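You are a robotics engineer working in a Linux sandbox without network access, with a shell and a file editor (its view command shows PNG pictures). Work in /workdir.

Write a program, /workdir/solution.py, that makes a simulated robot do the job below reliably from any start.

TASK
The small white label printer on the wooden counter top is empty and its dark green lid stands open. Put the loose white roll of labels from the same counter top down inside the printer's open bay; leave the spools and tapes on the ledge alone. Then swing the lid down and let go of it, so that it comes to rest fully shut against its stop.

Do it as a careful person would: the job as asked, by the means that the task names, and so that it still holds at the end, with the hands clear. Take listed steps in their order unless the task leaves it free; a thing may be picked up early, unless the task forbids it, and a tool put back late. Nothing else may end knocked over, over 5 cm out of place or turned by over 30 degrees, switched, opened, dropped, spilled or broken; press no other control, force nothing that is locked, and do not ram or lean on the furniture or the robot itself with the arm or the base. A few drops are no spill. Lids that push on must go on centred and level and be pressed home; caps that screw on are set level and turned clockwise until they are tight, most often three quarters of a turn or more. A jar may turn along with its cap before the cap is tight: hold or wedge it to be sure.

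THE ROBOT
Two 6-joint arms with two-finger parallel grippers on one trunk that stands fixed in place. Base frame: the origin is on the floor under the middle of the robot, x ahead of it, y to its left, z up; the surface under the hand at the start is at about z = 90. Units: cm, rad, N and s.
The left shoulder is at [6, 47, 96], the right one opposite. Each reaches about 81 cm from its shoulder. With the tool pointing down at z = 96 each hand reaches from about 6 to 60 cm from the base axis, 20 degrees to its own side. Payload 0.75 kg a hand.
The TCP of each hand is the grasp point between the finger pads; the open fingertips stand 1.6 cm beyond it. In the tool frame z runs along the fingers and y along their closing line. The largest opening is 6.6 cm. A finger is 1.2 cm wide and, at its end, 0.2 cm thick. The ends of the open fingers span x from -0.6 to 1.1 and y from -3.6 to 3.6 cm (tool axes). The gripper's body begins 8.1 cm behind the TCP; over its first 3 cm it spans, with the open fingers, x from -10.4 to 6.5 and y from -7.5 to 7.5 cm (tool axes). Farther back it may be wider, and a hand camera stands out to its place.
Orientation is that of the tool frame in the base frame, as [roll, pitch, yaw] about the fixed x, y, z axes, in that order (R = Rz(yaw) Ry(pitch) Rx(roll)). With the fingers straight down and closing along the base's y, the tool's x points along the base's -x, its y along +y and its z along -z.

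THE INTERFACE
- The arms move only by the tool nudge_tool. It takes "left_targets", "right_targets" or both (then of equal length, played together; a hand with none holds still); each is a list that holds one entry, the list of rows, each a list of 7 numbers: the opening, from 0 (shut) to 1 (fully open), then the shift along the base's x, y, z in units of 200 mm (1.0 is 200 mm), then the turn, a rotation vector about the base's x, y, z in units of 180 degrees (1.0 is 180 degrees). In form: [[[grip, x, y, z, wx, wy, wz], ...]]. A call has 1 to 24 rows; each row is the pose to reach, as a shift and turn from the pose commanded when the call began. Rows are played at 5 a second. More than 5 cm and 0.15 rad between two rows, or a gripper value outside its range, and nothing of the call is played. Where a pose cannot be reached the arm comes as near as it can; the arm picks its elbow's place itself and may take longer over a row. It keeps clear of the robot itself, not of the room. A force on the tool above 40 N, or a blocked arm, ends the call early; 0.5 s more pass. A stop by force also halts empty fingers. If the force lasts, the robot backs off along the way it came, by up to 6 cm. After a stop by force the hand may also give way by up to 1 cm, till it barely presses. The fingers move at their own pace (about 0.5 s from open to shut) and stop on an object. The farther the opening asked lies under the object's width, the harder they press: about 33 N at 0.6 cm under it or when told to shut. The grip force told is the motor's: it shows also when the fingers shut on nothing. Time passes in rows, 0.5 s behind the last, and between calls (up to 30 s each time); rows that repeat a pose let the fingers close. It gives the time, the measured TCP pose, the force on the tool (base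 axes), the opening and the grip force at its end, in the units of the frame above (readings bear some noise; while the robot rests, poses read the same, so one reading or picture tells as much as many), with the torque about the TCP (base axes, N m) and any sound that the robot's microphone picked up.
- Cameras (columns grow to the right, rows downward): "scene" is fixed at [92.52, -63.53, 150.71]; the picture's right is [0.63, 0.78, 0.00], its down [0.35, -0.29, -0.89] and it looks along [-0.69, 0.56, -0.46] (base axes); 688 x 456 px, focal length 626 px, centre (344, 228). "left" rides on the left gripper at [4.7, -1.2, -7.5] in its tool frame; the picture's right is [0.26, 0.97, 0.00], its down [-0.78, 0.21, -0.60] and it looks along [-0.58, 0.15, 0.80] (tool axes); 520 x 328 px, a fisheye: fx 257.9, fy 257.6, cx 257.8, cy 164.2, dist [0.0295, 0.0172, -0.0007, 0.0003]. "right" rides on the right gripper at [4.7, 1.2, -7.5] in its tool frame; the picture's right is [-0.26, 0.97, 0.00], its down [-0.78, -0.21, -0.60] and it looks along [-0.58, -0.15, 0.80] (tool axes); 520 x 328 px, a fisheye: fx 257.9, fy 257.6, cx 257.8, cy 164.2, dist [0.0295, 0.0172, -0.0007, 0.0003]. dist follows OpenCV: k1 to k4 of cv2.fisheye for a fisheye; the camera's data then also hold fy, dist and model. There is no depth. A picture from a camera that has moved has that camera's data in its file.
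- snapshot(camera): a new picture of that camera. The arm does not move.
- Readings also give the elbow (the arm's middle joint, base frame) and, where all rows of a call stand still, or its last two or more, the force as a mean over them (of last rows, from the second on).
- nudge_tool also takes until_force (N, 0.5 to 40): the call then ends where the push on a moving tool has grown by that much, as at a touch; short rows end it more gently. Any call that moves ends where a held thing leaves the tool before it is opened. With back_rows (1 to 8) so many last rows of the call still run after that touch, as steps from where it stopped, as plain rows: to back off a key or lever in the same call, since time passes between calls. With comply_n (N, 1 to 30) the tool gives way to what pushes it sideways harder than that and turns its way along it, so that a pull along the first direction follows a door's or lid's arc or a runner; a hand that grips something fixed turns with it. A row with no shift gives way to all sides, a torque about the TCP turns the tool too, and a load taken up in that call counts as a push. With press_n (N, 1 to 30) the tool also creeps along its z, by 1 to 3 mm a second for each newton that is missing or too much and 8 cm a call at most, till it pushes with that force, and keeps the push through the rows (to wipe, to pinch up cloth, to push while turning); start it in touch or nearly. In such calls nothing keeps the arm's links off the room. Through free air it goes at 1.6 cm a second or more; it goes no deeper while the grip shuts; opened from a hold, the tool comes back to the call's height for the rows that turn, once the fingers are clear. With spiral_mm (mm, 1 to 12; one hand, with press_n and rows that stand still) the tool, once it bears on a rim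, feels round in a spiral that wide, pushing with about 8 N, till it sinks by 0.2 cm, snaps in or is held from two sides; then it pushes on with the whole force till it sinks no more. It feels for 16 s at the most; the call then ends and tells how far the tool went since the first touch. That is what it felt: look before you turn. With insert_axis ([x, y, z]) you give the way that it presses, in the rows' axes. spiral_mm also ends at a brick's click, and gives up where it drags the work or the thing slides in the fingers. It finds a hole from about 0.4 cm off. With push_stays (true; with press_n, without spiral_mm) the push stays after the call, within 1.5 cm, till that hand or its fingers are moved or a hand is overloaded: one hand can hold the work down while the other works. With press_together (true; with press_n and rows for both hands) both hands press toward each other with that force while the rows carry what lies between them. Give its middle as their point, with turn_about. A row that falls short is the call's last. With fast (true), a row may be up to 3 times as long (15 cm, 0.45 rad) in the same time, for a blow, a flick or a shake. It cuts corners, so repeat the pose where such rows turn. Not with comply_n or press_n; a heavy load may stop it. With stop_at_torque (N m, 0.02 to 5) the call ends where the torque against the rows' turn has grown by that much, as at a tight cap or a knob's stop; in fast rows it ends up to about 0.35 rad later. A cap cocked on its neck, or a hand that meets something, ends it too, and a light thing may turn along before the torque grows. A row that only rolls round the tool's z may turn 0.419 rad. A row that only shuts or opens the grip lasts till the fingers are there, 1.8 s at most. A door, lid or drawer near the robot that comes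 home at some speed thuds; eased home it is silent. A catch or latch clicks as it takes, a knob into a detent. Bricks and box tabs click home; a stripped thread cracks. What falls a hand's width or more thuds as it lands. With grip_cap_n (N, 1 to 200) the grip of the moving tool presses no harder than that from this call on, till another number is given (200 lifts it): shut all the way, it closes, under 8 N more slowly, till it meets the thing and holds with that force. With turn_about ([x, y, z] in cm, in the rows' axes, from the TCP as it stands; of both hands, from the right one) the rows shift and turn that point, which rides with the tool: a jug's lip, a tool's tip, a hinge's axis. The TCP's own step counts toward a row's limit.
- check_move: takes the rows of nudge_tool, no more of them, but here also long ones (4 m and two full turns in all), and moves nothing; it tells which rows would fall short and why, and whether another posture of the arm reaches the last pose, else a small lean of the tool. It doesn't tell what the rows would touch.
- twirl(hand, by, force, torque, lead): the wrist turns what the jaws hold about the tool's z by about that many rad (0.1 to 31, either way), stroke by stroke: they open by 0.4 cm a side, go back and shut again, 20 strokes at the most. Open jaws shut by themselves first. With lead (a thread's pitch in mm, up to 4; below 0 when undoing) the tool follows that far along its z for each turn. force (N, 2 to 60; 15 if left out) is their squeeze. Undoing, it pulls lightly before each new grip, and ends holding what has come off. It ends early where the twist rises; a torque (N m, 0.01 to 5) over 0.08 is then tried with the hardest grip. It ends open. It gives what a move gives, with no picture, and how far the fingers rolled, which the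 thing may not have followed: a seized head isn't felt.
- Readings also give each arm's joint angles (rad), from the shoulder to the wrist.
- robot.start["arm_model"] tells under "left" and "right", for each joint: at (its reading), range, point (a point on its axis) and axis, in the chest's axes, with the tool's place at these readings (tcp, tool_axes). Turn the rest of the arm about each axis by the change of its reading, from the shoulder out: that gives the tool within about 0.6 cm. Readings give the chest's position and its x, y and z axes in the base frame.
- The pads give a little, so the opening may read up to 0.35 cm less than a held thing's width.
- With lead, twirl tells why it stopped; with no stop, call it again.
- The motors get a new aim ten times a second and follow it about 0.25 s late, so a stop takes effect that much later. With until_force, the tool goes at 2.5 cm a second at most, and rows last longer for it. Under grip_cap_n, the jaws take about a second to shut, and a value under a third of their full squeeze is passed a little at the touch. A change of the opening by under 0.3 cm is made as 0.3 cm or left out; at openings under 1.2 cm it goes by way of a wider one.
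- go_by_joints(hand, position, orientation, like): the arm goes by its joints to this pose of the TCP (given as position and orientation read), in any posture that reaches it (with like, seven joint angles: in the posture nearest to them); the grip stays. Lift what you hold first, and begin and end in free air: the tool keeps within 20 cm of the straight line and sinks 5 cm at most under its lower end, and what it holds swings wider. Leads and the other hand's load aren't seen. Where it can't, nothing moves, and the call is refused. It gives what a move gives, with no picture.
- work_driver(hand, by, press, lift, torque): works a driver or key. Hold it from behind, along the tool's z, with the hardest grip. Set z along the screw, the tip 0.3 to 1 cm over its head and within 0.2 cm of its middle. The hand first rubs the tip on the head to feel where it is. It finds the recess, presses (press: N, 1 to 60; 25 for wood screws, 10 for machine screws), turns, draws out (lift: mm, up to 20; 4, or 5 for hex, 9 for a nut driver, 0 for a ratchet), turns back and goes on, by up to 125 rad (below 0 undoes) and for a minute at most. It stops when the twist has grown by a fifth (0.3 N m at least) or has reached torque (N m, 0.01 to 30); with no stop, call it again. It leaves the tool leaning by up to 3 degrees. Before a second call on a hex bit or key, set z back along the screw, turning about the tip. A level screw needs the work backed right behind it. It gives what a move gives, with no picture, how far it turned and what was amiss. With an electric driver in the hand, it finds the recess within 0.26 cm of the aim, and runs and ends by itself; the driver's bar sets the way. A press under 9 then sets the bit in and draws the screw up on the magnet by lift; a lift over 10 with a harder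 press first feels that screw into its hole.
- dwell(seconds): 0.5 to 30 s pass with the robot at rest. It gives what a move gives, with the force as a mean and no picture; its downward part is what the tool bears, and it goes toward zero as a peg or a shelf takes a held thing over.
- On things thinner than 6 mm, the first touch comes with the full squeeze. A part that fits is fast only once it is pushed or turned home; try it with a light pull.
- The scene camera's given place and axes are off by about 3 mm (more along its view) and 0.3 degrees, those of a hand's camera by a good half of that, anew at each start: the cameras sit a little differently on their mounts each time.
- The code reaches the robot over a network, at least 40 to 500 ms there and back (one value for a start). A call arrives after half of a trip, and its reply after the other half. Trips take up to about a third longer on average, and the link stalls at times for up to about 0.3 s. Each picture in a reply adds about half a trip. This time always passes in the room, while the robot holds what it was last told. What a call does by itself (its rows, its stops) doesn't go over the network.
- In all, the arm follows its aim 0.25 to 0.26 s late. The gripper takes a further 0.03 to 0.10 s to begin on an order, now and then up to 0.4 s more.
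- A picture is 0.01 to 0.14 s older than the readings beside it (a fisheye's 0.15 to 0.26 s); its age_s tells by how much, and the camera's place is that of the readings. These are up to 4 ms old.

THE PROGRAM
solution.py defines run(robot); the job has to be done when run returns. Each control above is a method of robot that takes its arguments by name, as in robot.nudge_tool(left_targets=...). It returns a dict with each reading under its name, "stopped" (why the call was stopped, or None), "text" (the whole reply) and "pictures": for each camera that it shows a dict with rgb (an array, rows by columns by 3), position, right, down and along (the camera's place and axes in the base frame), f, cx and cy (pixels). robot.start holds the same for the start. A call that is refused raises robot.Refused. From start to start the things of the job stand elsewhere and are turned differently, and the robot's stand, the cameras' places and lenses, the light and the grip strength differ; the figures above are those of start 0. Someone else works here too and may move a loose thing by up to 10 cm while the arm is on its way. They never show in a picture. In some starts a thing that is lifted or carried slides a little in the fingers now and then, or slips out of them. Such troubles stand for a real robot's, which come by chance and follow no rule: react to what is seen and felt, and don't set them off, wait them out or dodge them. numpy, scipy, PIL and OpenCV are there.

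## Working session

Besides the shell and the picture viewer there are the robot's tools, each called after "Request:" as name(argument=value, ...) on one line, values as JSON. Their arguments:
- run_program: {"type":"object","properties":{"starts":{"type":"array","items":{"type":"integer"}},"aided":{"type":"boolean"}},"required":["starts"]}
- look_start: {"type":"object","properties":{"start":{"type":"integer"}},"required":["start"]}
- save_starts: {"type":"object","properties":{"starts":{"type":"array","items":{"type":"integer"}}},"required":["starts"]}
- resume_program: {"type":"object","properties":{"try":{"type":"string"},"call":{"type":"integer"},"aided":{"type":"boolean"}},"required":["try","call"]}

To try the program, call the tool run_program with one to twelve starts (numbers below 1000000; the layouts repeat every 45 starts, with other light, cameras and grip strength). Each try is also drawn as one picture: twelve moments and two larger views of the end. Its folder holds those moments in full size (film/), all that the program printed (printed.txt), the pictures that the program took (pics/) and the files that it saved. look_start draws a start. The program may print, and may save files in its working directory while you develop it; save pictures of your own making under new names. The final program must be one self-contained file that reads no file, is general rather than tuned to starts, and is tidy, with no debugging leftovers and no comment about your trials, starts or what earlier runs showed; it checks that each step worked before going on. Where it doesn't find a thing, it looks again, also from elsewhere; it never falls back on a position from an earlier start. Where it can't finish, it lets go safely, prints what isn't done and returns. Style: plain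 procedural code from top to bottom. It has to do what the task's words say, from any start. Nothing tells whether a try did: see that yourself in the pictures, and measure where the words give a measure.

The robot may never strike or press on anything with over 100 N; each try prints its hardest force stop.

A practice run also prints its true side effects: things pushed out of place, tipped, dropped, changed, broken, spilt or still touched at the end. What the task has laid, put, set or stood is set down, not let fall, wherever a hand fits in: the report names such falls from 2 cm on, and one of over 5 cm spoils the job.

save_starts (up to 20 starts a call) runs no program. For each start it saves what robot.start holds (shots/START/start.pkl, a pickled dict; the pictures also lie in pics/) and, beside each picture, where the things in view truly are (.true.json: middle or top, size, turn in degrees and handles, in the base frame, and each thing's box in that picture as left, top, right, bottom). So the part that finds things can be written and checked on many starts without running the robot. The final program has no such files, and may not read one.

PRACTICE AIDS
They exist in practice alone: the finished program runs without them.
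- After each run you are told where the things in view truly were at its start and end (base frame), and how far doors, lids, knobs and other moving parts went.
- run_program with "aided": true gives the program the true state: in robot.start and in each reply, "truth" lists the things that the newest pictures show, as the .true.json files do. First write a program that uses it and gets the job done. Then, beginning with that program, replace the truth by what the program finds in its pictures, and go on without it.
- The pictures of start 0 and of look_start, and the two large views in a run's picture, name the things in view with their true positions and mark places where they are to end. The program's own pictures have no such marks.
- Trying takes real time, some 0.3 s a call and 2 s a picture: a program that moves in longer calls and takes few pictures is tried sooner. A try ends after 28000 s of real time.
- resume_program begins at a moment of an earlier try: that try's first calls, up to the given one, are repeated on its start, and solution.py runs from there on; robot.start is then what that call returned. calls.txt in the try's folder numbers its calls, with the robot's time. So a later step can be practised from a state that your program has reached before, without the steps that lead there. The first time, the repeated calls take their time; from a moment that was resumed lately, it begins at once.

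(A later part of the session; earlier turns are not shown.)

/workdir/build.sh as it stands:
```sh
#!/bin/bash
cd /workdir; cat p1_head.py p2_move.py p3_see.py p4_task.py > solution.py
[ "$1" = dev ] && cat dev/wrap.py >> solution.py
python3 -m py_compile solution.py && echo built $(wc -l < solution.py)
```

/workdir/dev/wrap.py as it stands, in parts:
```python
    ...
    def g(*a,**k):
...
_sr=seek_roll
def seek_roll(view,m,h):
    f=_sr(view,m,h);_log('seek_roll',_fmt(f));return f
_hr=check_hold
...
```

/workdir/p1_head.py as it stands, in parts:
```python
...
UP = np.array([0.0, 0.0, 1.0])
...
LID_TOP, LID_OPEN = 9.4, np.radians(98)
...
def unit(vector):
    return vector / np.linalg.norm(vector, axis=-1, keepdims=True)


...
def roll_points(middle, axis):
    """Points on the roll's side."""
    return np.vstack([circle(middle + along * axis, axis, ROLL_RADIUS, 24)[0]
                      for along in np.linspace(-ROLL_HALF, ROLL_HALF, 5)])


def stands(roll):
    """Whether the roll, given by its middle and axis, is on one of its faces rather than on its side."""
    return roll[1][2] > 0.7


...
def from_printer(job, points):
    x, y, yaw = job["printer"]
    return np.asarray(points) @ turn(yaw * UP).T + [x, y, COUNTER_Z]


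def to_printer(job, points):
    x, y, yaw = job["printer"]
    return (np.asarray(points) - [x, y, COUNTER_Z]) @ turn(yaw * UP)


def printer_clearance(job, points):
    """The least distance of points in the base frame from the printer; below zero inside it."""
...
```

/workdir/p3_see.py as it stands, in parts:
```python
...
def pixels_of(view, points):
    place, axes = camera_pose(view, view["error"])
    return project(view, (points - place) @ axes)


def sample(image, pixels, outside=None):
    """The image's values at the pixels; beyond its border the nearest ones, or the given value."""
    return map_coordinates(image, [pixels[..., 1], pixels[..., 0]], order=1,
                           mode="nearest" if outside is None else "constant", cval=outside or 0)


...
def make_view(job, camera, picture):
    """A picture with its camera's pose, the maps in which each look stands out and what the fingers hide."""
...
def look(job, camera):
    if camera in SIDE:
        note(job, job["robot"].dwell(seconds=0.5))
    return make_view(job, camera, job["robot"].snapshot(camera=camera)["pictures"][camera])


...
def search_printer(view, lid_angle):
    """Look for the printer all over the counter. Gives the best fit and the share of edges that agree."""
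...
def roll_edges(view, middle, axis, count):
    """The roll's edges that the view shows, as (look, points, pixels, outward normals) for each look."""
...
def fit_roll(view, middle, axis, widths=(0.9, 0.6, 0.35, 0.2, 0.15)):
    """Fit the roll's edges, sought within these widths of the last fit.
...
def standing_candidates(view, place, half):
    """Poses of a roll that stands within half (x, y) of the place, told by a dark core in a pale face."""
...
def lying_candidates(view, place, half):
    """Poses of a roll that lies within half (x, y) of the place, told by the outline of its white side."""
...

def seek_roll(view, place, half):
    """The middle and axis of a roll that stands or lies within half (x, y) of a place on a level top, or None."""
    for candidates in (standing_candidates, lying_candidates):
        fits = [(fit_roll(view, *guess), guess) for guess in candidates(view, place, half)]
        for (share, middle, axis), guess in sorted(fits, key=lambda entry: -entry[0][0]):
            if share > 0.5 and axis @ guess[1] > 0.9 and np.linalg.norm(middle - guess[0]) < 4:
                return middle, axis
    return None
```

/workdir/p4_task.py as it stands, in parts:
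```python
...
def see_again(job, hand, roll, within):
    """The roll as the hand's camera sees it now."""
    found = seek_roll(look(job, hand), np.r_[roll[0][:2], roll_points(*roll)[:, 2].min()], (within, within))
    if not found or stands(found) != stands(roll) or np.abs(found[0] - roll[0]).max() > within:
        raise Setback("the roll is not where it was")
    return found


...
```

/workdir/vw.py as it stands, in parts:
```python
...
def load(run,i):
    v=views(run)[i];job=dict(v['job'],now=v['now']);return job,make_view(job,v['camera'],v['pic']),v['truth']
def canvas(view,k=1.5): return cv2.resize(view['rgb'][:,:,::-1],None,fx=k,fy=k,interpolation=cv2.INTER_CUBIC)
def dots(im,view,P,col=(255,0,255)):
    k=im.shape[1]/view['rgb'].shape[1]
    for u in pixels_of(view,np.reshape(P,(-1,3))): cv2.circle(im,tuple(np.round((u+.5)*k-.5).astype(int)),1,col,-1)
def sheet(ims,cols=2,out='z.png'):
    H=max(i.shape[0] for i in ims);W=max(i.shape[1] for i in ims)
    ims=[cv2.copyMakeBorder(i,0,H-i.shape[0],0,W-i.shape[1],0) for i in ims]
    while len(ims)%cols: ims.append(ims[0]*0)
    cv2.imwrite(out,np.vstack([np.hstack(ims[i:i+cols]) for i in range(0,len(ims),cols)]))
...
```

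```bash
cd /workdir && nproc && cat > t1.py <<'EOF'
import pickle,json,time,sys
from multiprocessing import Pool
exec(open('p1_head.py').read()+open('p2_move.py').read()+open('p3_see.py').read())
np.set_printoptions(precision=2, suppress=True, linewidth=160)
def truth(s):
    T={}
    for c in ['scene','left','right']:
        for t in json.load(open(f'shots/{s%45}/pics/000_{c}.true.json'))['things']: T.setdefault(t['name'],t)
    return np.array(T['label printer lid']['pivot'][:2])-[6.2,0],np.array(T['label roll']['centre'])
def mkjob(r): return dict(now=r,error={c:np.zeros(6) for c in('left','right','scene')},lid=LID_OPEN)
def one(s):
    d=pickle.load(open(f'shots/{s}/start.pkl','rb'));job=mkjob(d);b,c=truth(s);t=time.process_time()
    v=make_view(job,'scene',d['pictures']['scene']);g,q=search_printer(v,LID_OPEN);v['error']=g[:6];job['printer']=g[6:9]
    t1=time.process_time()
    f=seek_roll(v,from_printer(job,[-4,8,0]),(17,31));t2=time.process_time()
    L=lying_candidates(v,from_printer(job,[-4,8,0]),(17,31));F=[(fit_roll(v,*g_),g_) for g_ in L];t3=time.process_time()
    F=[(round(f_[0],2),to_printer(job,f_[1])) for f_,g_ in sorted(F,key=lambda e:-e[0][0]) if f_[2]@g_[1]>0.9 and np.linalg.norm(f_[1]-g_[0])<4][:2]
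    return f"{s} {g[6:8]-b} {round(q,2)} rel {to_printer(job,c)} err {None if f is None else (f[0]-c,f[1][2].round(3))} t {t1-t:.1f} {t2-t1:.1f} {t3-t2:.1f} lying {F}"
if __name__=='__main__':
    for r in Pool(4).imap(one,range(35)): print(r)
EOF
OMP_NUM_THREADS=1 python3 t1.py
```

```text
2
0 [ 0.78 -0.65] 0.71 rel [-3.72 21.66  2.7 ] err None t 0.8 1.5 1.5 lying [(np.float64(0.35), array([-3.39, 20.62,  3.7 ])), (np.float64(0.34), array([2.36, 6.86, 4.13]))]
1 [0.09 0.25] 0.83 rel [-4.63 16.3   2.7 ] err (array([0.04, 0.2 , 0.05]), np.float64(1.0)) t 0.7 0.3 1.6 lying [(np.float64(0.42), array([-4.76, 14.19,  2.14])), (np.float64(0.36), array([ 2.22, -8.7 ,  3.92]))]
2 [0.64 0.34] 0.77 rel [-7.83 22.67  2.7 ] err (array([0.47, 0.4 , 0.09]), np.float64(0.999)) t 0.7 0.3 1.4 lying [(np.float64(0.41), array([ 2.47, -6.58,  3.45])), (np.float64(0.26), array([-9.34, -0.62,  3.55]))]
3 [-0.12  0.11] 0.66 rel [-2.97 14.72  2.7 ] err (array([-0.22,  0.06,  0.02]), np.float64(1.0)) t 0.8 0.2 1.4 lying [(np.float64(0.42), array([ 1.12, -9.83,  2.27])), (np.float64(0.39), array([ 2.23, -7.56,  3.8 ]))]
4 [ 0.99 -0.18] 0.62 rel [-9.51 18.82  2.7 ] err None t 0.7 1.7 1.5 lying [(np.float64(0.4), array([2.49, 6.69, 3.86])), (np.float64(0.38), array([-1.34, 14.45,  3.25]))]
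5 [0.29 0.05] 0.64 rel [-13.81  25.54   2.7 ] err (array([0.27, 0.07, 0.08]), np.float64(0.999)) t 0.7 0.2 1.5 lying [(np.float64(0.4), array([ 1.32, -8.38,  3.36])), (np.float64(0.39), array([ 1.3 , -8.52,  1.65]))]
6 [-0.32  0.17] 0.64 rel [-15.62  20.03   2.7 ] err (array([-0.63, -0.03,  0.08]), np.float64(0.999)) t 0.8 0.4 1.6 lying [(np.float64(0.37), array([ 2.97, -5.5 ,  3.76])), (np.float64(0.23), array([-15.01,  20.25,   3.46]))]
7 [0.92 1.48] 0.43 rel [-8.72 10.82  2.7 ] err (array([ 0.88,  1.37, -0.01]), np.float64(1.0)) t 0.9 0.1 1.5 lying [(np.float64(0.27), array([-10.15,  -2.76,   3.38])), (np.float64(0.26), array([-9.71, -2.35,  3.6 ]))]
8 [ 0.36 -0.22] 0.67 rel [-5.02 26.71  2.7 ] err None t 0.8 2.0 1.6 lying [(np.float64(0.44), array([-2.49, 26.73,  3.98])), (np.float64(0.42), array([-0.5 , 18.53,  3.65]))]
9 [ 0.63 -1.19] 0.78 rel [-10.75  15.84   2.7 ] err (array([ 0.52, -1.32,  0.06]), np.float64(1.0)) t 0.7 0.2 1.5 lying [(np.float64(0.62), array([-0.8 , 16.13,  4.89])), (np.float64(0.57), array([-2.46, 20.  ,  2.82]))]
10 [-0.1  -0.67] 0.48 rel [-7.28 22.28  2.7 ] err (array([-0.31, -0.67,  0.07]), np.float64(1.0)) t 0.9 0.2 1.5 lying [(np.float64(0.43), array([ 0.62, 14.66,  3.9 ])), (np.float64(0.41), array([-9.47, -4.76,  3.05]))]
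11 [0.77 0.15] 0.67 rel [-17.32  19.71   2.7 ] err (array([0.63, 0.39, 0.08]), np.float64(0.999)) t 0.8 0.3 1.5 lying [(np.float64(0.42), array([2.53, 6.23, 3.19])), (np.float64(0.38), array([2.65, 5.99, 4.1 ]))]
12 [0.47 0.07] 0.69 rel [-5.89 27.06  2.7 ] err (array([0.57, 0.11, 0.06]), np.float64(1.0)) t 0.8 0.3 1.5 lying [(np.float64(0.42), array([ 2.69, -6.61,  3.42])), (np.float64(0.39), array([ 4.95, -1.67,  4.3 ]))]
13 [ 0.03 -0.16] 0.59 rel [-4.87 13.02  2.7 ] err (array([-0.16, -0.22,  0.07]), np.float64(0.999)) t 0.8 0.4 1.7 lying [(np.float64(0.38), array([ 2.42, -6.56,  3.49])), (np.float64(0.27), array([-4.32, 13.49,  3.44]))]
14 [0.11 0.3 ] 0.71 rel [-12.27  14.72   2.7 ] err (array([0.02, 0.28, 0.03]), np.float64(1.0)) t 0.9 0.3 1.6 lying [(np.float64(0.25), array([ 1.4 , -7.64,  3.69])), (np.float64(0.23), array([ -1.72, -13.06,   2.81]))]
15 [ 0.25 -0.36] 0.72 rel [-2.76 19.8   2.7 ] err (array([ 0.1 , -0.52,  0.07]), np.float64(0.999)) t 0.8 0.2 1.6 lying [(np.float64(0.42), array([-11.64,   3.95,   3.28])), (np.float64(0.4), array([ 2.28, -6.46,  3.42]))]
16 [0.36 0.11] 0.7 rel [-9.81 17.57  2.7 ] err (array([0.3 , 0.06, 0.05]), np.float64(0.999)) t 0.8 0.3 1.4 lying [(np.float64(0.44), array([ 2.19, -7.19,  3.16])), (np.float64(0.39), array([ 2.61, -6.4 ,  3.11]))]
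17 [0.06 0.25] 0.73 rel [-16.99  19.31   2.7 ] err (array([0.09, 0.26, 0.05]), np.float64(1.0)) t 0.8 0.1 1.5 lying [(np.float64(0.55), array([-21.79,  16.51,   4.34])), (np.float64(0.43), array([ 2.47, -6.45,  3.37]))]
18 [0.74 0.53] 0.57 rel [-10.2   27.04   2.7 ] err (array([0.29, 0.12, 0.06]), np.float64(1.0)) t 0.9 0.3 1.4 lying [(np.float64(0.38), array([ 1.61, -8.19,  2.41])), (np.float64(0.37), array([ -0.85, -13.64,   3.76]))]
19 [0.57 0.03] 0.73 rel [-5.59 26.67  2.7 ] err (array([ 0.18, -0.22,  0.01]), np.float64(0.999)) t 0.7 0.3 1.5 lying [(np.float64(0.52), array([ 1.8 , -8.6 ,  3.05])), (np.float64(0.47), array([ 2.18, -7.59,  3.59]))]
20 [0.43 0.2 ] 0.77 rel [-10.21  23.74   2.7 ] err (array([0.42, 0.26, 0.12]), np.float64(1.0)) t 0.7 0.3 1.5 lying [(np.float64(0.44), array([ 2.86, -7.83,  4.36])), (np.float64(0.4), array([-9.68,  3.82,  3.19]))]
21 [ 0.32 -0.07] 0.83 rel [-10.73  26.5    2.7 ] err (array([ 0.16, -0.08,  0.08]), np.float64(0.999)) t 0.7 0.1 1.6 lying [(np.float64(0.41), array([2.89, 5.84, 3.84])), (np.float64(0.3), array([-9.86, -5.  ,  3.2 ]))]
22 [ 0.68 -0.21] 0.74 rel [-17.72  17.87   2.7 ] err (array([ 0.55, -0.07,  0.06]), np.float64(0.999)) t 0.8 0.1 1.6 lying [(np.float64(0.45), array([-6.5 , 22.53,  3.7 ])), (np.float64(0.43), array([-8.8 , 27.23,  3.54]))]
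23 [ 1.01 -0.56] 0.58 rel [-8.65 16.34  2.7 ] err (array([ 0.88, -0.51,  0.03]), np.float64(1.0)) t 0.8 0.2 1.7 lying [(np.float64(0.24), array([-5.74,  7.24,  3.33])), (np.float64(0.22), array([-5.63,  7.31,  3.37]))]
24 [ 0.29 -0.29] 0.64 rel [-9.39 17.39  2.7 ] err (array([ 0.11, -0.23,  0.04]), np.float64(1.0)) t 0.8 0.3 1.8 lying [(np.float64(0.3), array([-10.72,  -1.68,   3.51])), (np.float64(0.27), array([-8.66,  7.34,  3.46]))]
25 [0.78 0.61] 0.83 rel [-16.23  19.58   2.7 ] err (array([ 0.6 ,  0.47, -0.01]), np.float64(0.999)) t 0.8 0.3 1.7 lying [(np.float64(0.47), array([  0.1 , -23.9 ,   2.18])), (np.float64(0.39), array([ 2.71, -7.74,  4.03]))]
26 [ 0.23 -0.54] 0.68 rel [-7.86 25.32  2.7 ] err (array([ 0.12, -0.54, -0.02]), np.float64(0.999)) t 0.8 0.3 1.6 lying [(np.float64(0.36), array([-7.18, 25.48,  3.54])), (np.float64(0.32), array([-8.42, -6.57,  3.59]))]
27 [-0.16  0.25] 0.76 rel [-13.21  15.66   2.7 ] err (array([-0.3 ,  0.22,  0.06]), np.float64(1.0)) t 0.8 0.3 1.7 lying [(np.float64(0.46), array([ 2.28, -7.92,  2.39])), (np.float64(0.43), array([  1.48, -10.41,   3.22]))]
28 [0.71 0.39] 0.8 rel [-15.25  19.21   2.7 ] err (array([0.51, 0.28, 0.09]), np.float64(0.999)) t 0.7 0.2 1.7 lying [(np.float64(0.35), array([-10.01,   5.12,   3.35])), (np.float64(0.33), array([-11.01,  18.58,   3.27]))]
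29 [ 0.49 -0.32] 0.73 rel [-3.89 17.09  2.7 ] err (array([ 0.27, -0.51, -0.04]), np.float64(1.0)) t 0.8 0.3 1.8 lying [(np.float64(0.33), array([ 4.  , -3.26,  3.26])), (np.float64(0.32), array([6.09, 0.3 , 3.88]))]
30 [ 0.27 -0.23] 0.75 rel [-4.48 19.7   2.7 ] err (array([ 0.12, -0.3 ,  0.04]), np.float64(1.0)) t 0.8 0.2 1.6 lying [(np.float64(0.43), array([ 3.36, -5.37,  5.19])), (np.float64(0.42), array([ 2.73, -8.65,  3.96]))]
31 [0.45 0.35] 0.78 rel [-10.11  16.9    2.7 ] err (array([0.4 , 0.3 , 0.05]), np.float64(1.0)) t 0.8 0.2 1.6 lying [(np.float64(0.47), array([ 3.46, -4.92,  4.13])), (np.float64(0.44), array([  1.18, -10.73,   3.99]))]
32 [0.72 0.63] 0.69 rel [-5.56 16.42  2.7 ] err (array([0.38, 0.12, 0.02]), np.float64(1.0)) t 0.9 0.2 1.5 lying [(np.float64(0.44), array([ 1.61, -8.38,  2.85])), (np.float64(0.41), array([ 2.17, -7.32,  3.27]))]
33 [-0.18  0.13] 0.68 rel [-8.58 26.11  2.7 ] err None t 0.7 1.8 1.7 lying [(np.float64(0.24), array([1.66, 6.3 , 3.16])), (np.float64(0.23), array([-9.46, 25.46,  2.44]))]
34 [ 0.53 -0.33] 0.77 rel [-8.59 28.47  2.7 ] err (array([ 0.33, -0.41,  0.11]), np.float64(1.0)) t 0.8 0.3 1.6 lying [(np.float64(0.36), array([ 2.71, -5.88,  2.42])), (np.float64(0.29), array([-7.66, 28.29,  3.21]))]
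```

Request:
run_program(starts=[12,3,14], aided=true)

```text
start 12: the program ran to its end; ended at 153 s after 108 calls; force stops 0; side effects: none; picture: runs/011_start12/film.png
truly, at the start (base frame, cm): label roll middle [42.6, 24.1, 92.7], turned -163.0 degrees; label printer lid middle [55.0, -3.0, 105.4], turned to 97.9 degrees (shut 0.0, open 100.0); expired card middle [36.0, -49.0, 90.0], turned -78.0 degrees; impulse sealer power switch middle [45.5, -62.0, 92.5], slid to -0.0 (shut 0.0, open 1.4); sealer arm middle [61.3, -64.0, 105.3], turned to -0.0 degrees (shut 0.0, open 24.0); length of twine middle [31.8, -13.9, 90.2]; impulse sealer middle [62.0, -64.0, 95.5], turned -90.0 degrees; card sleeve middle [42.8, -79.0, 90.1], turned -87.0 degrees; tape lever middle [72.0, -43.3, 107.0], turned to -0.0 degrees (shut 0.0, open 65.0); label button middle [39.8, -7.1, 98.1], slid to -0.0 (shut 0.0, open 0.2)
truly, at the end (base frame, cm): label roll middle [47.8, -2.5, 94.1], turned -143.0 degrees; label printer lid middle [48.2, -3.0, 99.0], turned to -0.0 degrees (shut 0.0, open 100.0); expired card middle [36.0, -49.0, 90.0], turned -78.0 degrees; impulse sealer power switch middle [45.5, -62.0, 92.5], slid to -0.0 (shut 0.0, open 1.4); sealer arm middle [61.3, -64.0, 105.3], turned to -0.0 degrees (shut 0.0, open 24.0); scale on button middle [55.0, 27.8, 93.1], slid to -0.0 (shut 0.0, open 0.2); length of twine middle [31.8, -13.9, 90.2]; tape lever middle [72.0, -43.3, 107.0], turned to -0.0 degrees (shut 0.0, open 65.0); impulse sealer middle [62.0, -64.0, 95.5], turned -90.0 degrees; card sleeve middle [42.8, -79.0, 90.1], turned -87.0 degrees
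truly, parts that move: label printer lid turns from 0 (shut) to 100 (open) degrees: 97.9 at the start, -0 to 97.9 on the way, -0 at the end; impulse sealer power switch slides from 0 (shut) to 14 (open) mm: -0 at the start, -0 to -0 on the way, -0 at the end; sealer arm turns from 0 (shut) to 24 (open) degrees: -0 at the start, -0 to -0 on the way, -0 at the end; tape lever turns from 0 (shut) to 65 (open) degrees: -0 at the start, -0 to -0 on the way, -0 at the end; label button slides from 0 (shut) to 2 (open) mm: -0 at the start, -0 to -0 on the way, -0 at the end; scale tare button slides from 0 (shut) to 2 (open) mm: -0 at the start, -0 to -0 on the way, -0 at the end; top card drawer slides from 0 (shut) to 390 (open) mm: 0 at the start, 0 to 0 on the way, 0 at the end; scale pan slides from 0 (shut) to 13 (open) mm: 0.1 at the start, 0.1 to 0.1 on the way, 0.1 at the end
Trying again: the roll is not where it was
Done: the roll is in the bay and the lid is shut.

start 3: the program ran to its end; ended at 212 s after 133 calls; force stops 0; side effects: none; picture: runs/011_start3/film.png
truly, at the start (base frame, cm): label roll middle [50.0, 11.8, 92.7], turned -91.0 degrees; label printer lid middle [60.0, -3.0, 105.4], turned to 97.9 degrees (shut 0.0, open 100.0); expired card middle [41.0, -49.0, 90.0], turned -78.0 degrees; impulse sealer power switch middle [50.5, -62.0, 92.5], slid to -0.0 (shut 0.0, open 1.4); sealer arm middle [66.3, -64.0, 105.3], turned to -0.0 degrees (shut 0.0, open 24.0); length of twine middle [36.8, -13.9, 90.2]; card sleeve middle [47.8, -79.0, 90.1], turned -87.0 degrees
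truly, at the end (base frame, cm): label roll middle [53.1, -3.5, 94.1], turned -139.0 degrees; label printer lid middle [53.2, -3.0, 99.0], turned to -0.0 degrees (shut 0.0, open 100.0); expired card middle [41.0, -49.0, 90.0], turned -78.0 degrees; impulse sealer power switch middle [50.5, -62.0, 92.5], slid to -0.0 (shut 0.0, open 1.4); sealer arm middle [66.3, -64.0, 105.3], turned to -0.0 degrees (shut 0.0, open 24.0); scale on button middle [60.0, 27.8, 93.1], slid to -0.0 (shut 0.0, open 0.2); length of twine middle [36.8, -13.9, 90.2]; card sleeve middle [47.8, -79.0, 90.1], turned -87.0 degrees
truly, parts that move: label printer lid turns from 0 (shut) to 100 (open) degrees: 97.9 at the start, -0 to 97.9 on the way, -0 at the end; impulse sealer power switch slides from 0 (shut) to 14 (open) mm: -0 at the start, -0 to -0 on the way, -0 at the end; sealer arm turns from 0 (shut) to 24 (open) degrees: -0 at the start, -0 to -0 on the way, -0 at the end; label button slides from 0 (shut) to 2 (open) mm: -0 at the start, -0 to -0 on the way, -0 at the end; scale tare button slides from 0 (shut) to 2 (open) mm: -0 at the start, -0 to -0 on the way, -0 at the end; top card drawer slides from 0 (shut) to 390 (open) mm: 0 at the start, 0 to 0 on the way, 0 at the end; scale pan slides from 0 (shut) to 13 (open) mm: 0.1 at the start, 0.1 to 0.1 on the way, 0.1 at the end; second card drawer slides from 0 (shut) to 390 (open) mm: 0 at the start, 0 to 0 on the way, 0 at the end
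Done: the roll is in the bay and the lid is shut.

start 14: the program ran to its end; ended at 159 s after 106 calls; force stops 0; side effects: none; picture: runs/011_start14/film.png
truly, at the start (base frame, cm): label roll middle [35.9, 11.9, 92.7], turned 103.0 degrees; label roll bay top [48.2, -3.0, 91.3], turned -90.0 degrees; label printer lid middle [55.0, -3.0, 105.4], turned to 97.9 degrees (shut 0.0, open 100.0); expired card middle [36.0, -49.0, 90.0], turned -78.0 degrees; impulse sealer power switch middle [45.5, -62.0, 92.5], slid to -0.0 (shut 0.0, open 1.4); sealer arm middle [61.3, -64.0, 105.3], turned to -0.0 degrees (shut 0.0, open 24.0); length of twine middle [31.8, -13.9, 90.2]; impulse sealer middle [62.0, -64.0, 95.5], turned -90.0 degrees; card sleeve middle [42.8, -79.0, 90.1], turned -87.0 degrees; tape lever middle [72.0, -43.3, 107.0], turned to -0.0 degrees (shut 0.0, open 65.0); label button middle [39.8, -7.1, 98.1], slid to -0.0 (shut 0.0, open 0.2)
truly, at the end (base frame, cm): label roll middle [48.3, -2.3, 94.1], turned 116.0 degrees; label printer lid middle [48.2, -3.0, 99.0], turned to -0.0 degrees (shut 0.0, open 100.0); expired card middle [36.0, -49.0, 90.0], turned -78.0 degrees; impulse sealer power switch middle [45.5, -62.0, 92.5], slid to -0.0 (shut 0.0, open 1.4); sealer arm middle [61.3, -64.0, 105.3], turned to -0.0 degrees (shut 0.0, open 24.0); scale on button middle [55.0, 27.8, 93.1], slid to -0.0 (shut 0.0, open 0.2); tape lever middle [72.0, -43.3, 107.0], turned to -0.0 degrees (shut 0.0, open 65.0); impulse sealer middle [62.0, -64.0, 95.5], turned -90.0 degrees; card sleeve middle [42.8, -79.0, 90.1], turned -87.0 degrees; length of twine middle [31.8, -13.9, 90.2]
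truly, parts that move: label printer lid turns from 0 (shut) to 100 (open) degrees: 97.9 at the start, -0 to 97.9 on the way, -0 at the end; impulse sealer power switch slides from 0 (shut) to 14 (open) mm: -0 at the start, -0 to -0 on the way, -0 at the end; sealer arm turns from 0 (shut) to 24 (open) degrees: -0 at the start, -0 to -0 on the way, -0 at the end; tape lever turns from 0 (shut) to 65 (open) degrees: -0 at the start, -0 to -0 on the way, -0 at the end; label button slides from 0 (shut) to 2 (open) mm: -0 at the start, -0 to -0 on the way, -0 at the end; scale tare button slides from 0 (shut) to 2 (open) mm: -0 at the start, -0 to -0 on the way, -0 at the end; top card drawer slides from 0 (shut) to 390 (open) mm: 0 at the start, 0 to 0 on the way, 0 at the end; scale pan slides from 0 (shut) to 13 (open) mm: 0.1 at the start, 0.1 to 0.1 on the way, 0.1 at the end
Trying again: the roll is not where it was
Done: the roll is in the bay and the lid is shut.
```

```bash
cd /workdir && cat runs/011_start12/dbg.txt | cut -c1-220 | head -90
```

```text
   0.0  > find_printer
   0.0   look 0 scene T roll [42.6, 24.1, 92.7] 0 -163.0 lid 97.9 [54.4, -3.0, 99.3]
   0.0   search [48.6  -3.05] [ 0.45 98.38] 0.72
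   0.0  > find_roll
   0.0   look 1 scene T roll [42.6, 24.1, 92.7] 0 -163.0 lid 97.9 [54.4, -3.0, 99.3]
   0.0   seek_roll ([43.09 24.13 92.75], [0.01 0.02 1.  ])
   0.0  < find_roll ([43.09 24.13 92.75], [0.01 0.02 1.  ])
   0.0  > inspect_printer left
   5.5   gl l [-7.97  5.31 18.49] miss [-0.09  0.13 -0.51] lean 26 d 57.6 F 29 w 6.6 
   7.8   look 2 left T roll [42.6, 24.1, 92.7] 0 -163.0 lid 97.9 [54.4, -3.0, 99.3]
   7.8   register [ 2.09 -1.54 -2.4 ] [ 0.35 -0.05 -0.03] lid 97.7 share 0.82
   7.8  > pick left ([43.09 24.13 92.75], [0.01 0.02 1.  ])
  10.8   gl l [-10.54  27.49  16.13] miss [ 0.23 -0.4  -0.43] lean 17 d 44.1 F 16 w 6.6 
  11.8   look 3 left T roll [42.6, 24.1, 92.7] 0 -163.0 lid 97.9 [54.4, -3.0, 99.3]
  11.8   seek_roll ([42.94 24.09 93.04], [-0.02 -0.    1.  ])
  14.1   gl l [-7.75 25.82 12.2 ] miss [-0.3   0.25  1.23] lean 20 d 43.3 F 7 w 4.2 
  15.1   gl l [-7.59 25.75 10.55] miss [-0.14  0.18 -0.42] lean 17 d 43.3 F 9 w 4.2 
  17.2   look 4 left T roll [40.7, 17.0, 92.7] 0 -164.0 lid 97.9 [54.4, -3.0, 99.3]
  17.2   seek_roll None
  17.2   SETBACK the roll is not where it was
  19.4  gl l [-7.13 25.42 17.05] miss [ 0.27 -0.22 -0.95] lean 17 d 47.7 F 9 w 4.2 
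  19.4  > find_roll
  19.4   look 5 scene T roll [40.7, 17.0, 92.7] 0 -164.0 lid 97.9 [54.4, -3.0, 99.3]
  19.4   seek_roll ([41.13 17.08 92.8 ], [0.03 0.02 1.  ])
  19.4  < find_roll ([41.13 17.08 92.8 ], [0.03 0.02 1.  ])
  19.4  > inspect_printer left
  22.0   gl l [-8.04  5.24 19.87] miss [-0.16  0.05  0.87] lean 26 d 58.1 F 30 w 4.2 
  24.5   look 6 left T roll [40.7, 17.0, 92.7] 0 -164.0 lid 97.9 [54.4, -3.0, 99.3]
  24.5   register [ 2.04 -1.58 -2.32] [ 0.34 -0.05 -0.07] lid 97.8 share 0.82
  24.5  > pick left ([41.13 17.08 92.8 ], [0.03 0.02 1.  ])
  27.1   gl l [-12.36  21.27  15.92] miss [ 0.2  -0.42 -0.68] lean 16 d 46.0 F 18 w 6.6 
  28.2   look 7 left T roll [40.7, 17.0, 92.7] 0 -164.0 lid 97.9 [54.4, -3.0, 99.3]
  28.2   seek_roll ([41.05 17.1  92.96], [-0.02 -0.    1.  ])
  30.5   gl l [-9.9  19.23 12.29] miss [-0.31  0.33  1.4 ] lean 20 d 45.3 F 8 w 4.2 
  31.5   gl l [-9.73 19.08 10.45] miss [-0.14  0.18 -0.44] lean 18 d 45.3 F 16 w 4.2 
  33.6   look 8 left T roll [40.7, 17.0, 92.7] 0 -164.0 lid 97.9 [54.4, -3.0, 99.3]
  33.6   seek_roll ([40.97 17.06 92.88], [-0.01  0.    1.  ])
  35.4   gl l [-9.19 18.61  8.84] miss [0.11 0.06 0.38] lean 19 d 44.8 F 6 w 4.2 
  37.5   look 9 left T roll [40.7, 17.0, 92.7] 0 -164.0 lid 97.9 [54.4, -3.0, 99.3]
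  37.5   seek_roll ([40.97 17.06 92.85], [-0.01  0.    1.  ])
  39.7   gl l [-8.98 18.27  6.52] miss [0.01 0.   0.04] lean 18 d 44.2 F 6 w 4.2 
  43.6   look 10 left T roll [40.7, 16.9, 92.8] 1 -165.0 lid 97.9 [54.4, -3.0, 99.3]
  43.6   held [0.35 2.24 0.18] [-0.29 -0.02 -0.96]  centre [-7.55 20.06  2.88] tilt 2 true-est [-0.15 -0.16 -0.08] w 2.57
  45.5   gl l [-9.14 18.33  6.64] miss [-0.24  0.15 -1.26] lean 16 d 44.7 F 13 w 2.57 
  46.9   gl l [-8.96 18.01  7.28] miss [-0.06 -0.17 -0.62] lean 17 d 45.1 F 8 w 2.57 
  49.2   look 11 left T roll [41.1, 16.5, 94.5] 6 -162.0 lid 97.9 [54.4, -3.0, 99.3]
  49.2   held [0.35 2.18 0.26] [-0.2  -0.02 -0.98]  centre [-7.19 19.65  4.63] tilt 7 true-est [-0.11 -0.15 -0.13] w 2.42
  49.2  > put_in_bay left
  52.8   gl l [-7.44 12.58 18.81] miss [0.07 0.19 1.35] lean 13 d 56.4 F 27 w 2.42 
  53.8   gl l [-7.52 12.36 17.49] miss [-0.   -0.03  0.03] lean 11 d 56.5 F 27 w 2.42 
  57.1   gl l [-2.07 -0.56 18.7 ] miss [ 0.09  0.09 -0.48] lean 43 d 57.9 F 20 w 2.42 
  58.2   look 12 left T roll [48.1, -3.0, 105.3] 32 -142.0 lid 97.9 [54.4, -3.0, 99.3]
  58.2   held [0.33 2.18 0.28] [-0.19 -0.03 -0.98]  centre [-0.28  0.12 15.4 ] tilt 32 true-est [-0.02 -0.12 -0.1 ] w 2.42
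  60.0   gl l [-2.24 -0.9  17.52] miss [-0.14 -0.15  0.49] lean 42 d 57.8 F 7 w 2.42 
  63.8   gl l [-1.94 -0.83 14.62] miss [0.03 0.07 0.56] lean 39 d 57.8 F 4 w 2.42 
  67.7   gl l [-1.56 -1.03 12.09] miss [-0.07 -0.02  0.7 ] lean 36 d 57.9 F 5 w 2.42 
  70.0   look 13 left T roll [48.4, -3.1, 97.7] 24 -143.0 lid 97.9 [54.4, -3.0, 99.3]
  70.0   held [0.35 2.18 0.25] [-0.19 -0.03 -0.98]  centre [0.01 0.02 7.76] tilt 25 true-est [-0.01 -0.12 -0.06] w 2.42
  70.0   > set_down left -0.38 [48.6  -3.05 91.3 ]
  72.0    gl l [-1.48 -1.06  9.38] miss [-0.08  0.03 -0.23] lean 34 d 57.8 F 32 w 2.42 
  73.4    > let_go left
  76.6     gl l [-1.87 -0.28  8.88] miss [ 0.38 -0.16 -2.47] lean 31 d 57.8 F 32 w 3.34 
  78.4     gl l [-2.21 -0.12 11.19] miss [ 0.03 -0.   -0.16] lean 33 d 57.7 F 15 w 3.34 
  80.0     gl l [-3.92  1.79 16.45] miss [ 0.15 -0.13 -0.07] lean 33 d 57.8 F 9 w 3.34 
  80.0  > inspect_printer left
  81.2   gl l [-3.9   1.67 18.19] miss [ 0.02 -0.12  0.19] lean 34 d 58.1 F 9 w 3.34 
  82.4   gl l [-7.8   4.99 19.79] miss [ 0.08 -0.19  0.79] lean 26 d 58.1 F 31 w 3.34 
  84.9   look 14 left T roll [47.8, -2.5, 94.1] 1 -143.0 lid 97.9 [54.4, -3.0, 99.3]
  84.9   register [ 2.06 -1.63 -2.36] [ 0.31 -0.06 -0.1 ] lid 97.9 share 0.83
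  84.9  > roll_in_bay {}
  84.9   seek_roll ([47.97 -2.51 94.31], [-0.  0.  1.])
  84.9  < roll_in_bay ([47.97 -2.51 94.31], [-0.  0.  1.])
  84.9  > shut_lid
  84.9   > inspect_printer right
  89.4    gl l [-18.25  50.5   27.63] miss [-0.07  0.33  1.78] lean 2 d 48.2 F 8 w 6.6 
  93.0    gl r [-8.   -5.35 18.47] miss [-0.11 -0.17 -0.53] lean 20 d 55.6 F 23 w 6.6 
  95.3    look 15 right T roll [47.8, -2.5, 94.1] 1 -143.0 lid 97.9 [54.4, -3.0, 99.3]
  95.3    register [ 0.53 -1.77  2.84] [0.11 0.3  0.24] lid 98.2 share 0.74
  95.3   > draw_lid_down right
  98.8    gl r [  4.3  -11.23  20.64] miss [-0.17  0.16 -0.19] lean 78 d 46.9 F 16 w 6.6 
 101.0    gl r [ 7.   -4.11 19.14] miss [ 0.11 -0.16 -0.03] lean 78 d 50.9 F 19 w 6.6 
 105.8    gl r [-4.07 -3.82 13.6 ] miss [ 0.54  0.13 -0.98] lean 77 d 40.3 F 16 w 6.6 
 107.7   gl r [-5.01 -5.37 19.55] miss [-0.33  0.3  -0.5 ] lean 77 d 41.2 F 8 w 6.6 
 107.7   > inspect_printer right
 110.7    gl r [-7.93 -5.49 20.71] miss [-0.05 -0.31  1.71] lean 21 d 56.7 F 27 w 6.6 
 111.7    gl r [-8.   -5.13 19.47] miss [-0.12  0.05  0.47] lean 20 d 56.3 F 10 w 6.6 
 114.0    look 16 right T roll [47.8, -2.5, 94.1] 1 -143.0 lid 23.3 [54.4, -3.0, 99.3]
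 114.0    register [ 0.77 -1.7   2.75] [0.15 0.27 0.17] lid 23.2 share 0.74
 114.0   > press_lid right
 115.6    gl r [-7.85 -5.18 22.99] miss [ 0.1   0.   -0.25] lean 22 d 57.8 F 29 w 6.6 
```

```bash
cd /workdir && cat > tmp1.py <<'EOF'
exec(open('vw.py').read())
exec(open('t1.py').read().split("def one")[0].split("np.set_printoptions(precision=2, suppress=True, linewidth=160)")[1]);import json
ims=[]
for s in (0,4,8,33,9,17):
    d=pickle.load(open(f'shots/{s}/start.pkl','rb'));job=mkjob(d);b,c=truth(s)
    v=make_view(job,'scene',d['pictures']['scene']);g,q=search_printer(v,LID_OPEN);v['error']=g[:6];job['printer']=g[6:9]
    C=standing_candidates(v,from_printer(job,[-4,8,0]),(17,31))
    print(s,[(x[0]-c,round(fit_roll(v,*x)[0],2)) for x in C], fit_roll(v,c+np.r_[g[6:8]-b,0],UP))
    im=canvas(v,3)
    L=lying_candidates(v,from_printer(job,[-4,8,0]),(17,31));F=max([fit_roll(v,*g_) for g_ in L],key=lambda f:f[0])
    for e in roll_edges(v,F[1],F[2],48): dots(im,v,e[1])
    u=pixels_of(v,c[None])[0]*3;x0=int(np.clip(u[0]-240,0,688*3-480));y0=int(np.clip(u[1]-180,0,456*3-360))
    ims.append(im[y0:y0+360,x0:x0+480])
sheet(ims,3)
EOF
python3 tmp1.py
```

```text
0 [] (np.float64(0.2300094964866814), array([45.77, 17.31, 92.76]), array([ 0.04, -0.02,  1.  ]))
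4 [(array([16.84,  0.14,  0.05]), np.float64(0.18))] (np.float64(0.3926592390932795), array([40.71, 25.53, 92.81]), array([ 0.04, -0.03,  1.  ]))
8 [(array([ 16.38, -43.71,   0.05]), np.float64(0.29)), (array([12.98, -2.11,  0.05]), np.float64(0.27)), (array([ 11.18, -11.91,   0.05]), np.float64(0.17)), (array([11.18, -7.31,  0.05]), np.float64(0.2))] (np.float64(0.4701663461698365), array([48.81, 13.32, 92.83]), array([-0.  , -0.03,  1.  ]))
33 [] (np.float64(0.23673314631801762), array([38.87, 23.35, 92.96]), array([-0.03, -0.04,  1.  ]))
9 [(array([ 0.39, -1.41,  0.05]), np.float64(0.65)), (array([17.19,  3.19,  0.05]), np.float64(0.22))] (np.float64(0.6545257314284276), array([43.49, 15.35, 92.71]), array([ 0.  , -0.02,  1.  ]))
17 [(array([0.29, 0.21, 0.05]), np.float64(0.85)), (array([  7.89, -10.19,   0.05]), np.float64(0.2))] (np.float64(0.8551156255781376), array([36.09, 16.6 , 92.67]), array([0.03, 0.02, 1.  ]))
```

View /workdir/z.png

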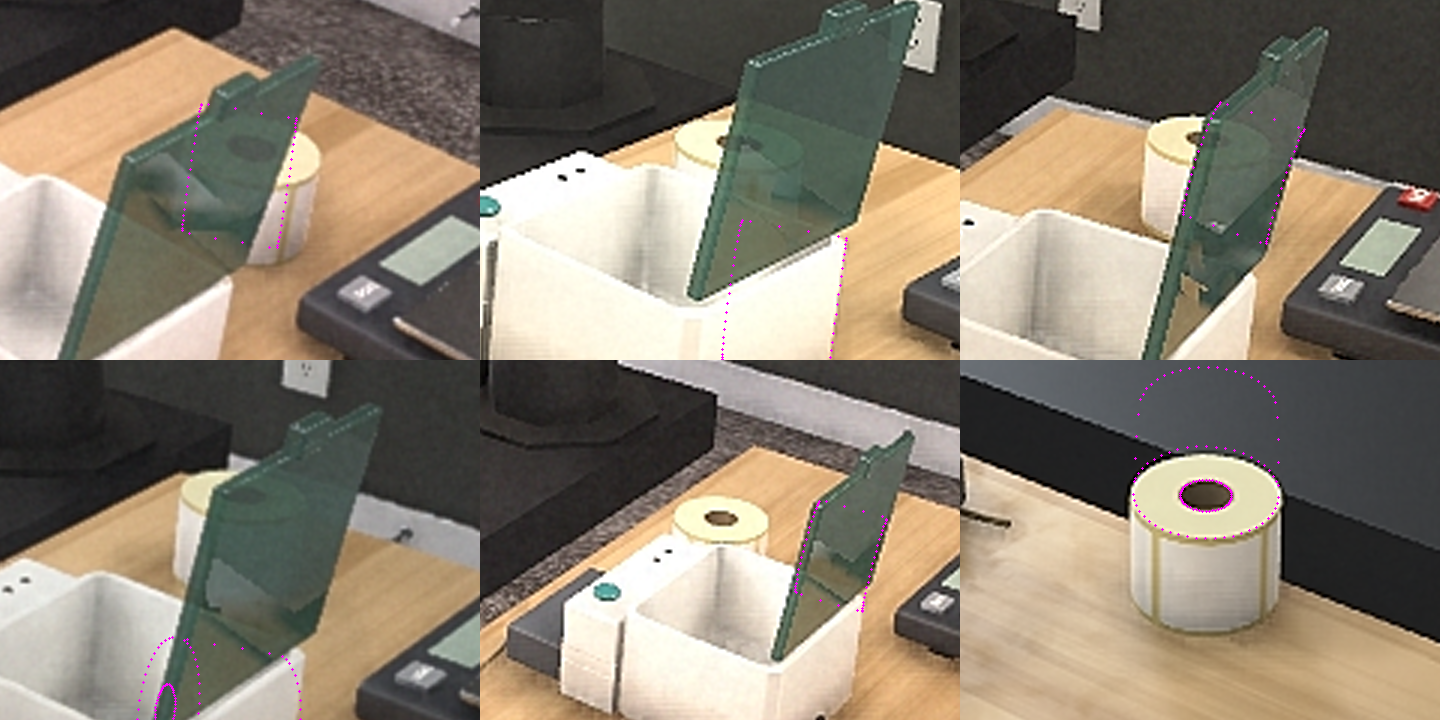

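```bash
cd /workdir && python3 - <<'EOF'
s=open('p3_see.py').read()
old=s[s.index('def seek_roll'):]
new='''def side_is_white(view, middle, axis):
    """Whether the part of the roll's side that faces the camera is bright and has little hue."""
    points = roll_points(middle, axis)
    outward = points - middle - np.outer((points - middle) @ axis, axis)
    pixels = pixels_of(view, points[(unit(view["position"] - points) * unit(outward)).sum(axis=1) > 0.3])
    pixels = pixels[sample(view["hidden"], pixels, 1) < 0.5]
    red, _, blue = (sample(colour, pixels) for colour in view["colours"])
    return np.count_nonzero((red > 90) & (blue > 0.72 * red)) >= 0.5 * len(pixels)


def seek_roll(job, view, place, half):
    """The middle and axis of a roll that stands or lies within half (x, y) of a place on a level top, or None."""
    for candidates in (standing_candidates, lying_candidates):
        fits = [(fit_roll(view, *guess), guess) for guess in candidates(view, place, half)]
        for (share, middle, axis), guess in sorted(fits, key=lambda entry: -entry[0][0]):
            if (share > 0.5 and axis @ guess[1] > 0.9 and np.linalg.norm(middle - guess[0]) < 4
                    and printer_clearance(job, roll_points(middle, axis)) > -1.2
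                    and (stands(guess) or side_is_white(view, middle, axis))):
                return middle, axis
    return None


'''
open('p3_see.py','w').write(s.replace(old,new))
s=open('p4_task.py').read()
s=s.replace('seek_roll(view,','seek_roll(job, view,').replace('seek_roll(look(job, hand),','seek_roll(job, look(job, hand),')
open('p4_task.py','w').write(s)
s=open('dev/wrap.py').read()
s=s.replace("""def seek_roll(view,m,h):
    f=_sr(view,m,h)""","""def seek_roll(job,view,m,h):
    f=_sr(job,view,m,h)""")
open('dev/wrap.py','w').write(s)
s=open('t1.py').read().replace('seek_roll(v,','seek_roll(job,v,')
open('t1.py','w').write(s)
EOF
grep -h "!!" runs/*/dbg.txt | grep -v click | cut -c1-200 | sed 's/^ *[0-9.]* *//' | cut -c1-120 | sort | uniq -c | sort -rn | head -20
for r in 009_start6 010_start11 010_start13; do echo == $r; grep -n -B7 -A1 "left the\|slipped\|leaves\|no longer" runs/$r/dbg.txt | cut -c1-170 | head -24; done
```

```text
      2 !! stopped in row 8 (right hand): the force on the tool passed its limit at 40 N (the readings are from after the stop);
      2 !! stopped in row 3 (right hand): the force on the tool passed its limit at 40 N (the readings are from after the stop);
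      2 !! stopped in row 3 (right hand): the force on the tool passed its limit at 40 N (the readings are from after the [] [-7
      1 !! stopped in row 8 (left hand): the held thing left the tool; the commanded pose is now the measured one [] [3.6, -5.1,
      1 !! stopped in row 7 (right hand): the held thing left the tool; the commanded pose is now the measured one [] [7.4, 12.3
      1 !! stopped in row 6 (right hand): the force on the tool passed its limit at 40 N (the readings are from after the stop);
      1 !! stopped in row 6 (left hand): the force on the tool passed its limit at 40 N (the readings are from after the stop); 
      1 !! stopped in row 5 (right hand): the force on the tool passed its limit at 40 N (the readings are from after the stop);
      1 !! stopped in row 5 (right hand): the force on the tool passed its limit at 40 N (the readings are from after the [] [-8
      1 !! stopped in row 4 (right hand): the force on the tool passed its limit at 40 N (the readings are from after the stop);
      1 !! stopped in row 4 (right hand): the force on the tool passed its limit at 40 N (the readings are from after the [] [0.
      1 !! stopped in row 4 (left hand): the held thing left the tool; the commanded pose is now the measured one [] [0.4, -0.1,
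      1 !! stopped in row 3 (right hand): the force on the tool passed its limit at 40 N (the readings are from after the [] [-1
      1 !! stopped in row 2 (right hand): the force on the tool passed its limit at 40 N (the readings are from after the stop);
      1 !! stopped in row 12 (right hand): the force on the tool passed its limit at 40 N (the readings are from after the stop)
      1 !! stopped in row 11 (right hand): the force on the tool passed its limit at 40 N (the readings are from after the stop)
      1 !! stopped in row 10 (right hand): the force on the tool passed its limit at 40 N (the readings are from after the stop)
      1 !! stopped in row 1 (left hand): the force on the tool passed its limit at 40 N (the readings are from after the stop); 
      1 !! None ['stops so far: 5, the hardest at 40 N'] [7.3, 6.6, 0.9]
      1 !! None ['stops so far: 5, the hardest at 40 N'] [2.7, 2.8, -4.8]
== 009_start6
22-  29.3   gl l [-18.14  18.43   6.64] miss [-0.03 -0.08  0.07] lean 18 d 39.2 F 8 w 4.19 
23-  41.0   look 6 left T roll [32.1, 16.8, 92.8] 1 lid 97.9 [54.4, -3.0, 99.3]
24-  41.0   held [0.07 2.14 0.15] [-0.25 -0.03 -0.97]  centre [-16.3   19.91   2.93] tilt 3 true-est [-0.   -0.11 -0.13] w 2.54
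25-  43.7   gl l [-18.17  18.73   6.69] miss [-0.09  0.14 -1.14] lean 16 d 39.8 F 11 w 2.51 
26-  46.8   look 7 left T roll [32.1, 16.6, 94.8] 2 lid 97.9 [54.4, -3.0, 99.3]
27-  46.8   held [0.03 2.17 0.19] [-0.22 -0.   -0.97]  centre [-16.29  19.7    4.92] tilt 4 true-est [-0.01 -0.1  -0.12] w 2.51
28-  46.8  > put_in_bay left
29:  50.6   !! stopped in row 8 (left hand): the held thing left the tool; the commanded pose is now the measured one [] [3.6, -5.1, 3.5]
30-  50.6   gl l [-13.53  11.63  10.05] miss [ 0.2   0.11 -7.25] lean 15 d 49.1 F 7 w 0.0 STOPPED
== 010_start11
19-  16.6   gl l [-18.35  18.22   8.44] miss [ 0.02  0.11 -0.  ] lean 18 d 33.9 F 8 w 4.2 
20-  17.7   look 5 left T roll [31.7, 26.9, 92.7] 0 lid 97.9 [54.4, 7.0, 99.3]
21-  17.7   standing_roll [32.3  27.06 95.58]
22-  19.7   gl l [-17.96  17.89   6.56] miss [0.12 0.01 0.02] lean 18 d 33.2 F 8 w 4.2 
23-  23.6   look 6 left T roll [31.6, 26.6, 92.8] 1 lid 97.9 [54.4, 7.0, 99.3]
24-  23.6   held [0.27 2.01 0.23] [-0.26 -0.04 -0.96]  centre [-16.8   19.58   2.84] tilt 4 true-est [-0.    0.02 -0.04] w 2.43
25-  25.4   gl l [-18.45  18.01   6.45] miss [-0.42  0.16 -1.43] lean 16 d 33.5 F 12 w 2.43 
26:  27.1   !! stopped in row 4 (left hand): the held thing left the tool; the commanded pose is now the measured one [] [0.4, -0.1, 2.1]
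27-  27.1   gl l [-17.93  17.85   7.93] miss [0.1  0.   0.05] lean 18 d 34.0 F 2 w 0.0 STOPPED
== 010_start13
79- 123.1   gl r [-15.01  11.89   6.32] miss [-0.04 -0.06 -1.93] lean 27 d 58.4 F 20 w 2.75 
80- 124.9   gl r [-14.91  11.76   6.8 ] miss [ 0.06 -0.19 -1.45] lean 26 d 58.6 F 16 w 2.56 
81- 126.4   gl r [-14.77  11.8    6.76] miss [ 0.2  -0.15 -1.49] lean 27 d 58.4 F 35 w 2.56 
82- 128.0   gl r [-14.83  11.82   7.74] miss [ 0.14 -0.13 -0.51] lean 28 d 58.5 F 9 w 2.56 
83- 130.3   look 18 right T roll [40.2, 7.9, 94.9] 9 lid 97.9 [59.4, -3.0, 99.3]
84- 130.3   held [ 0.48 -2.26  0.56] [-0.3   0.01 -0.95]  centre [-12.97  11.14   4.96] tilt 11 true-est [-0.23 -0.24 -0.06] w 2.56
85- 130.3  > put_in_bay right
86: 133.1   !! stopped in row 7 (right hand): the held thing left the tool; the commanded pose is now the measured one [] [7.4, 12.3, 6.3]
87- 133.1   gl r [-15.14  12.05  14.95] miss [ 0.26  0.56 -3.87] lean 36 d 58.6 F 16 w 0.0 STOPPED
```

```bash
cd /workdir && ./build.sh dev && cat > sm.sh <<'EOF'
#!/bin/bash
# short story of each try of a batch
for d in runs/$1_start*; do echo "== $d $(tail -1 $d/dbg.txt | cut -c1-7)"; grep -E "SETBACK|INJECT|> pass_on|> pick|> put_in|< roll_in_bay|SAME|> press_lid|> draw_lid" $d/dbg.txt | sed -E 's/ +/ /g' | cut -c1-${2:-70} | tr '\n' '|'; echo; done
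EOF
chmod +x sm.sh
```

```text
built 1127
```

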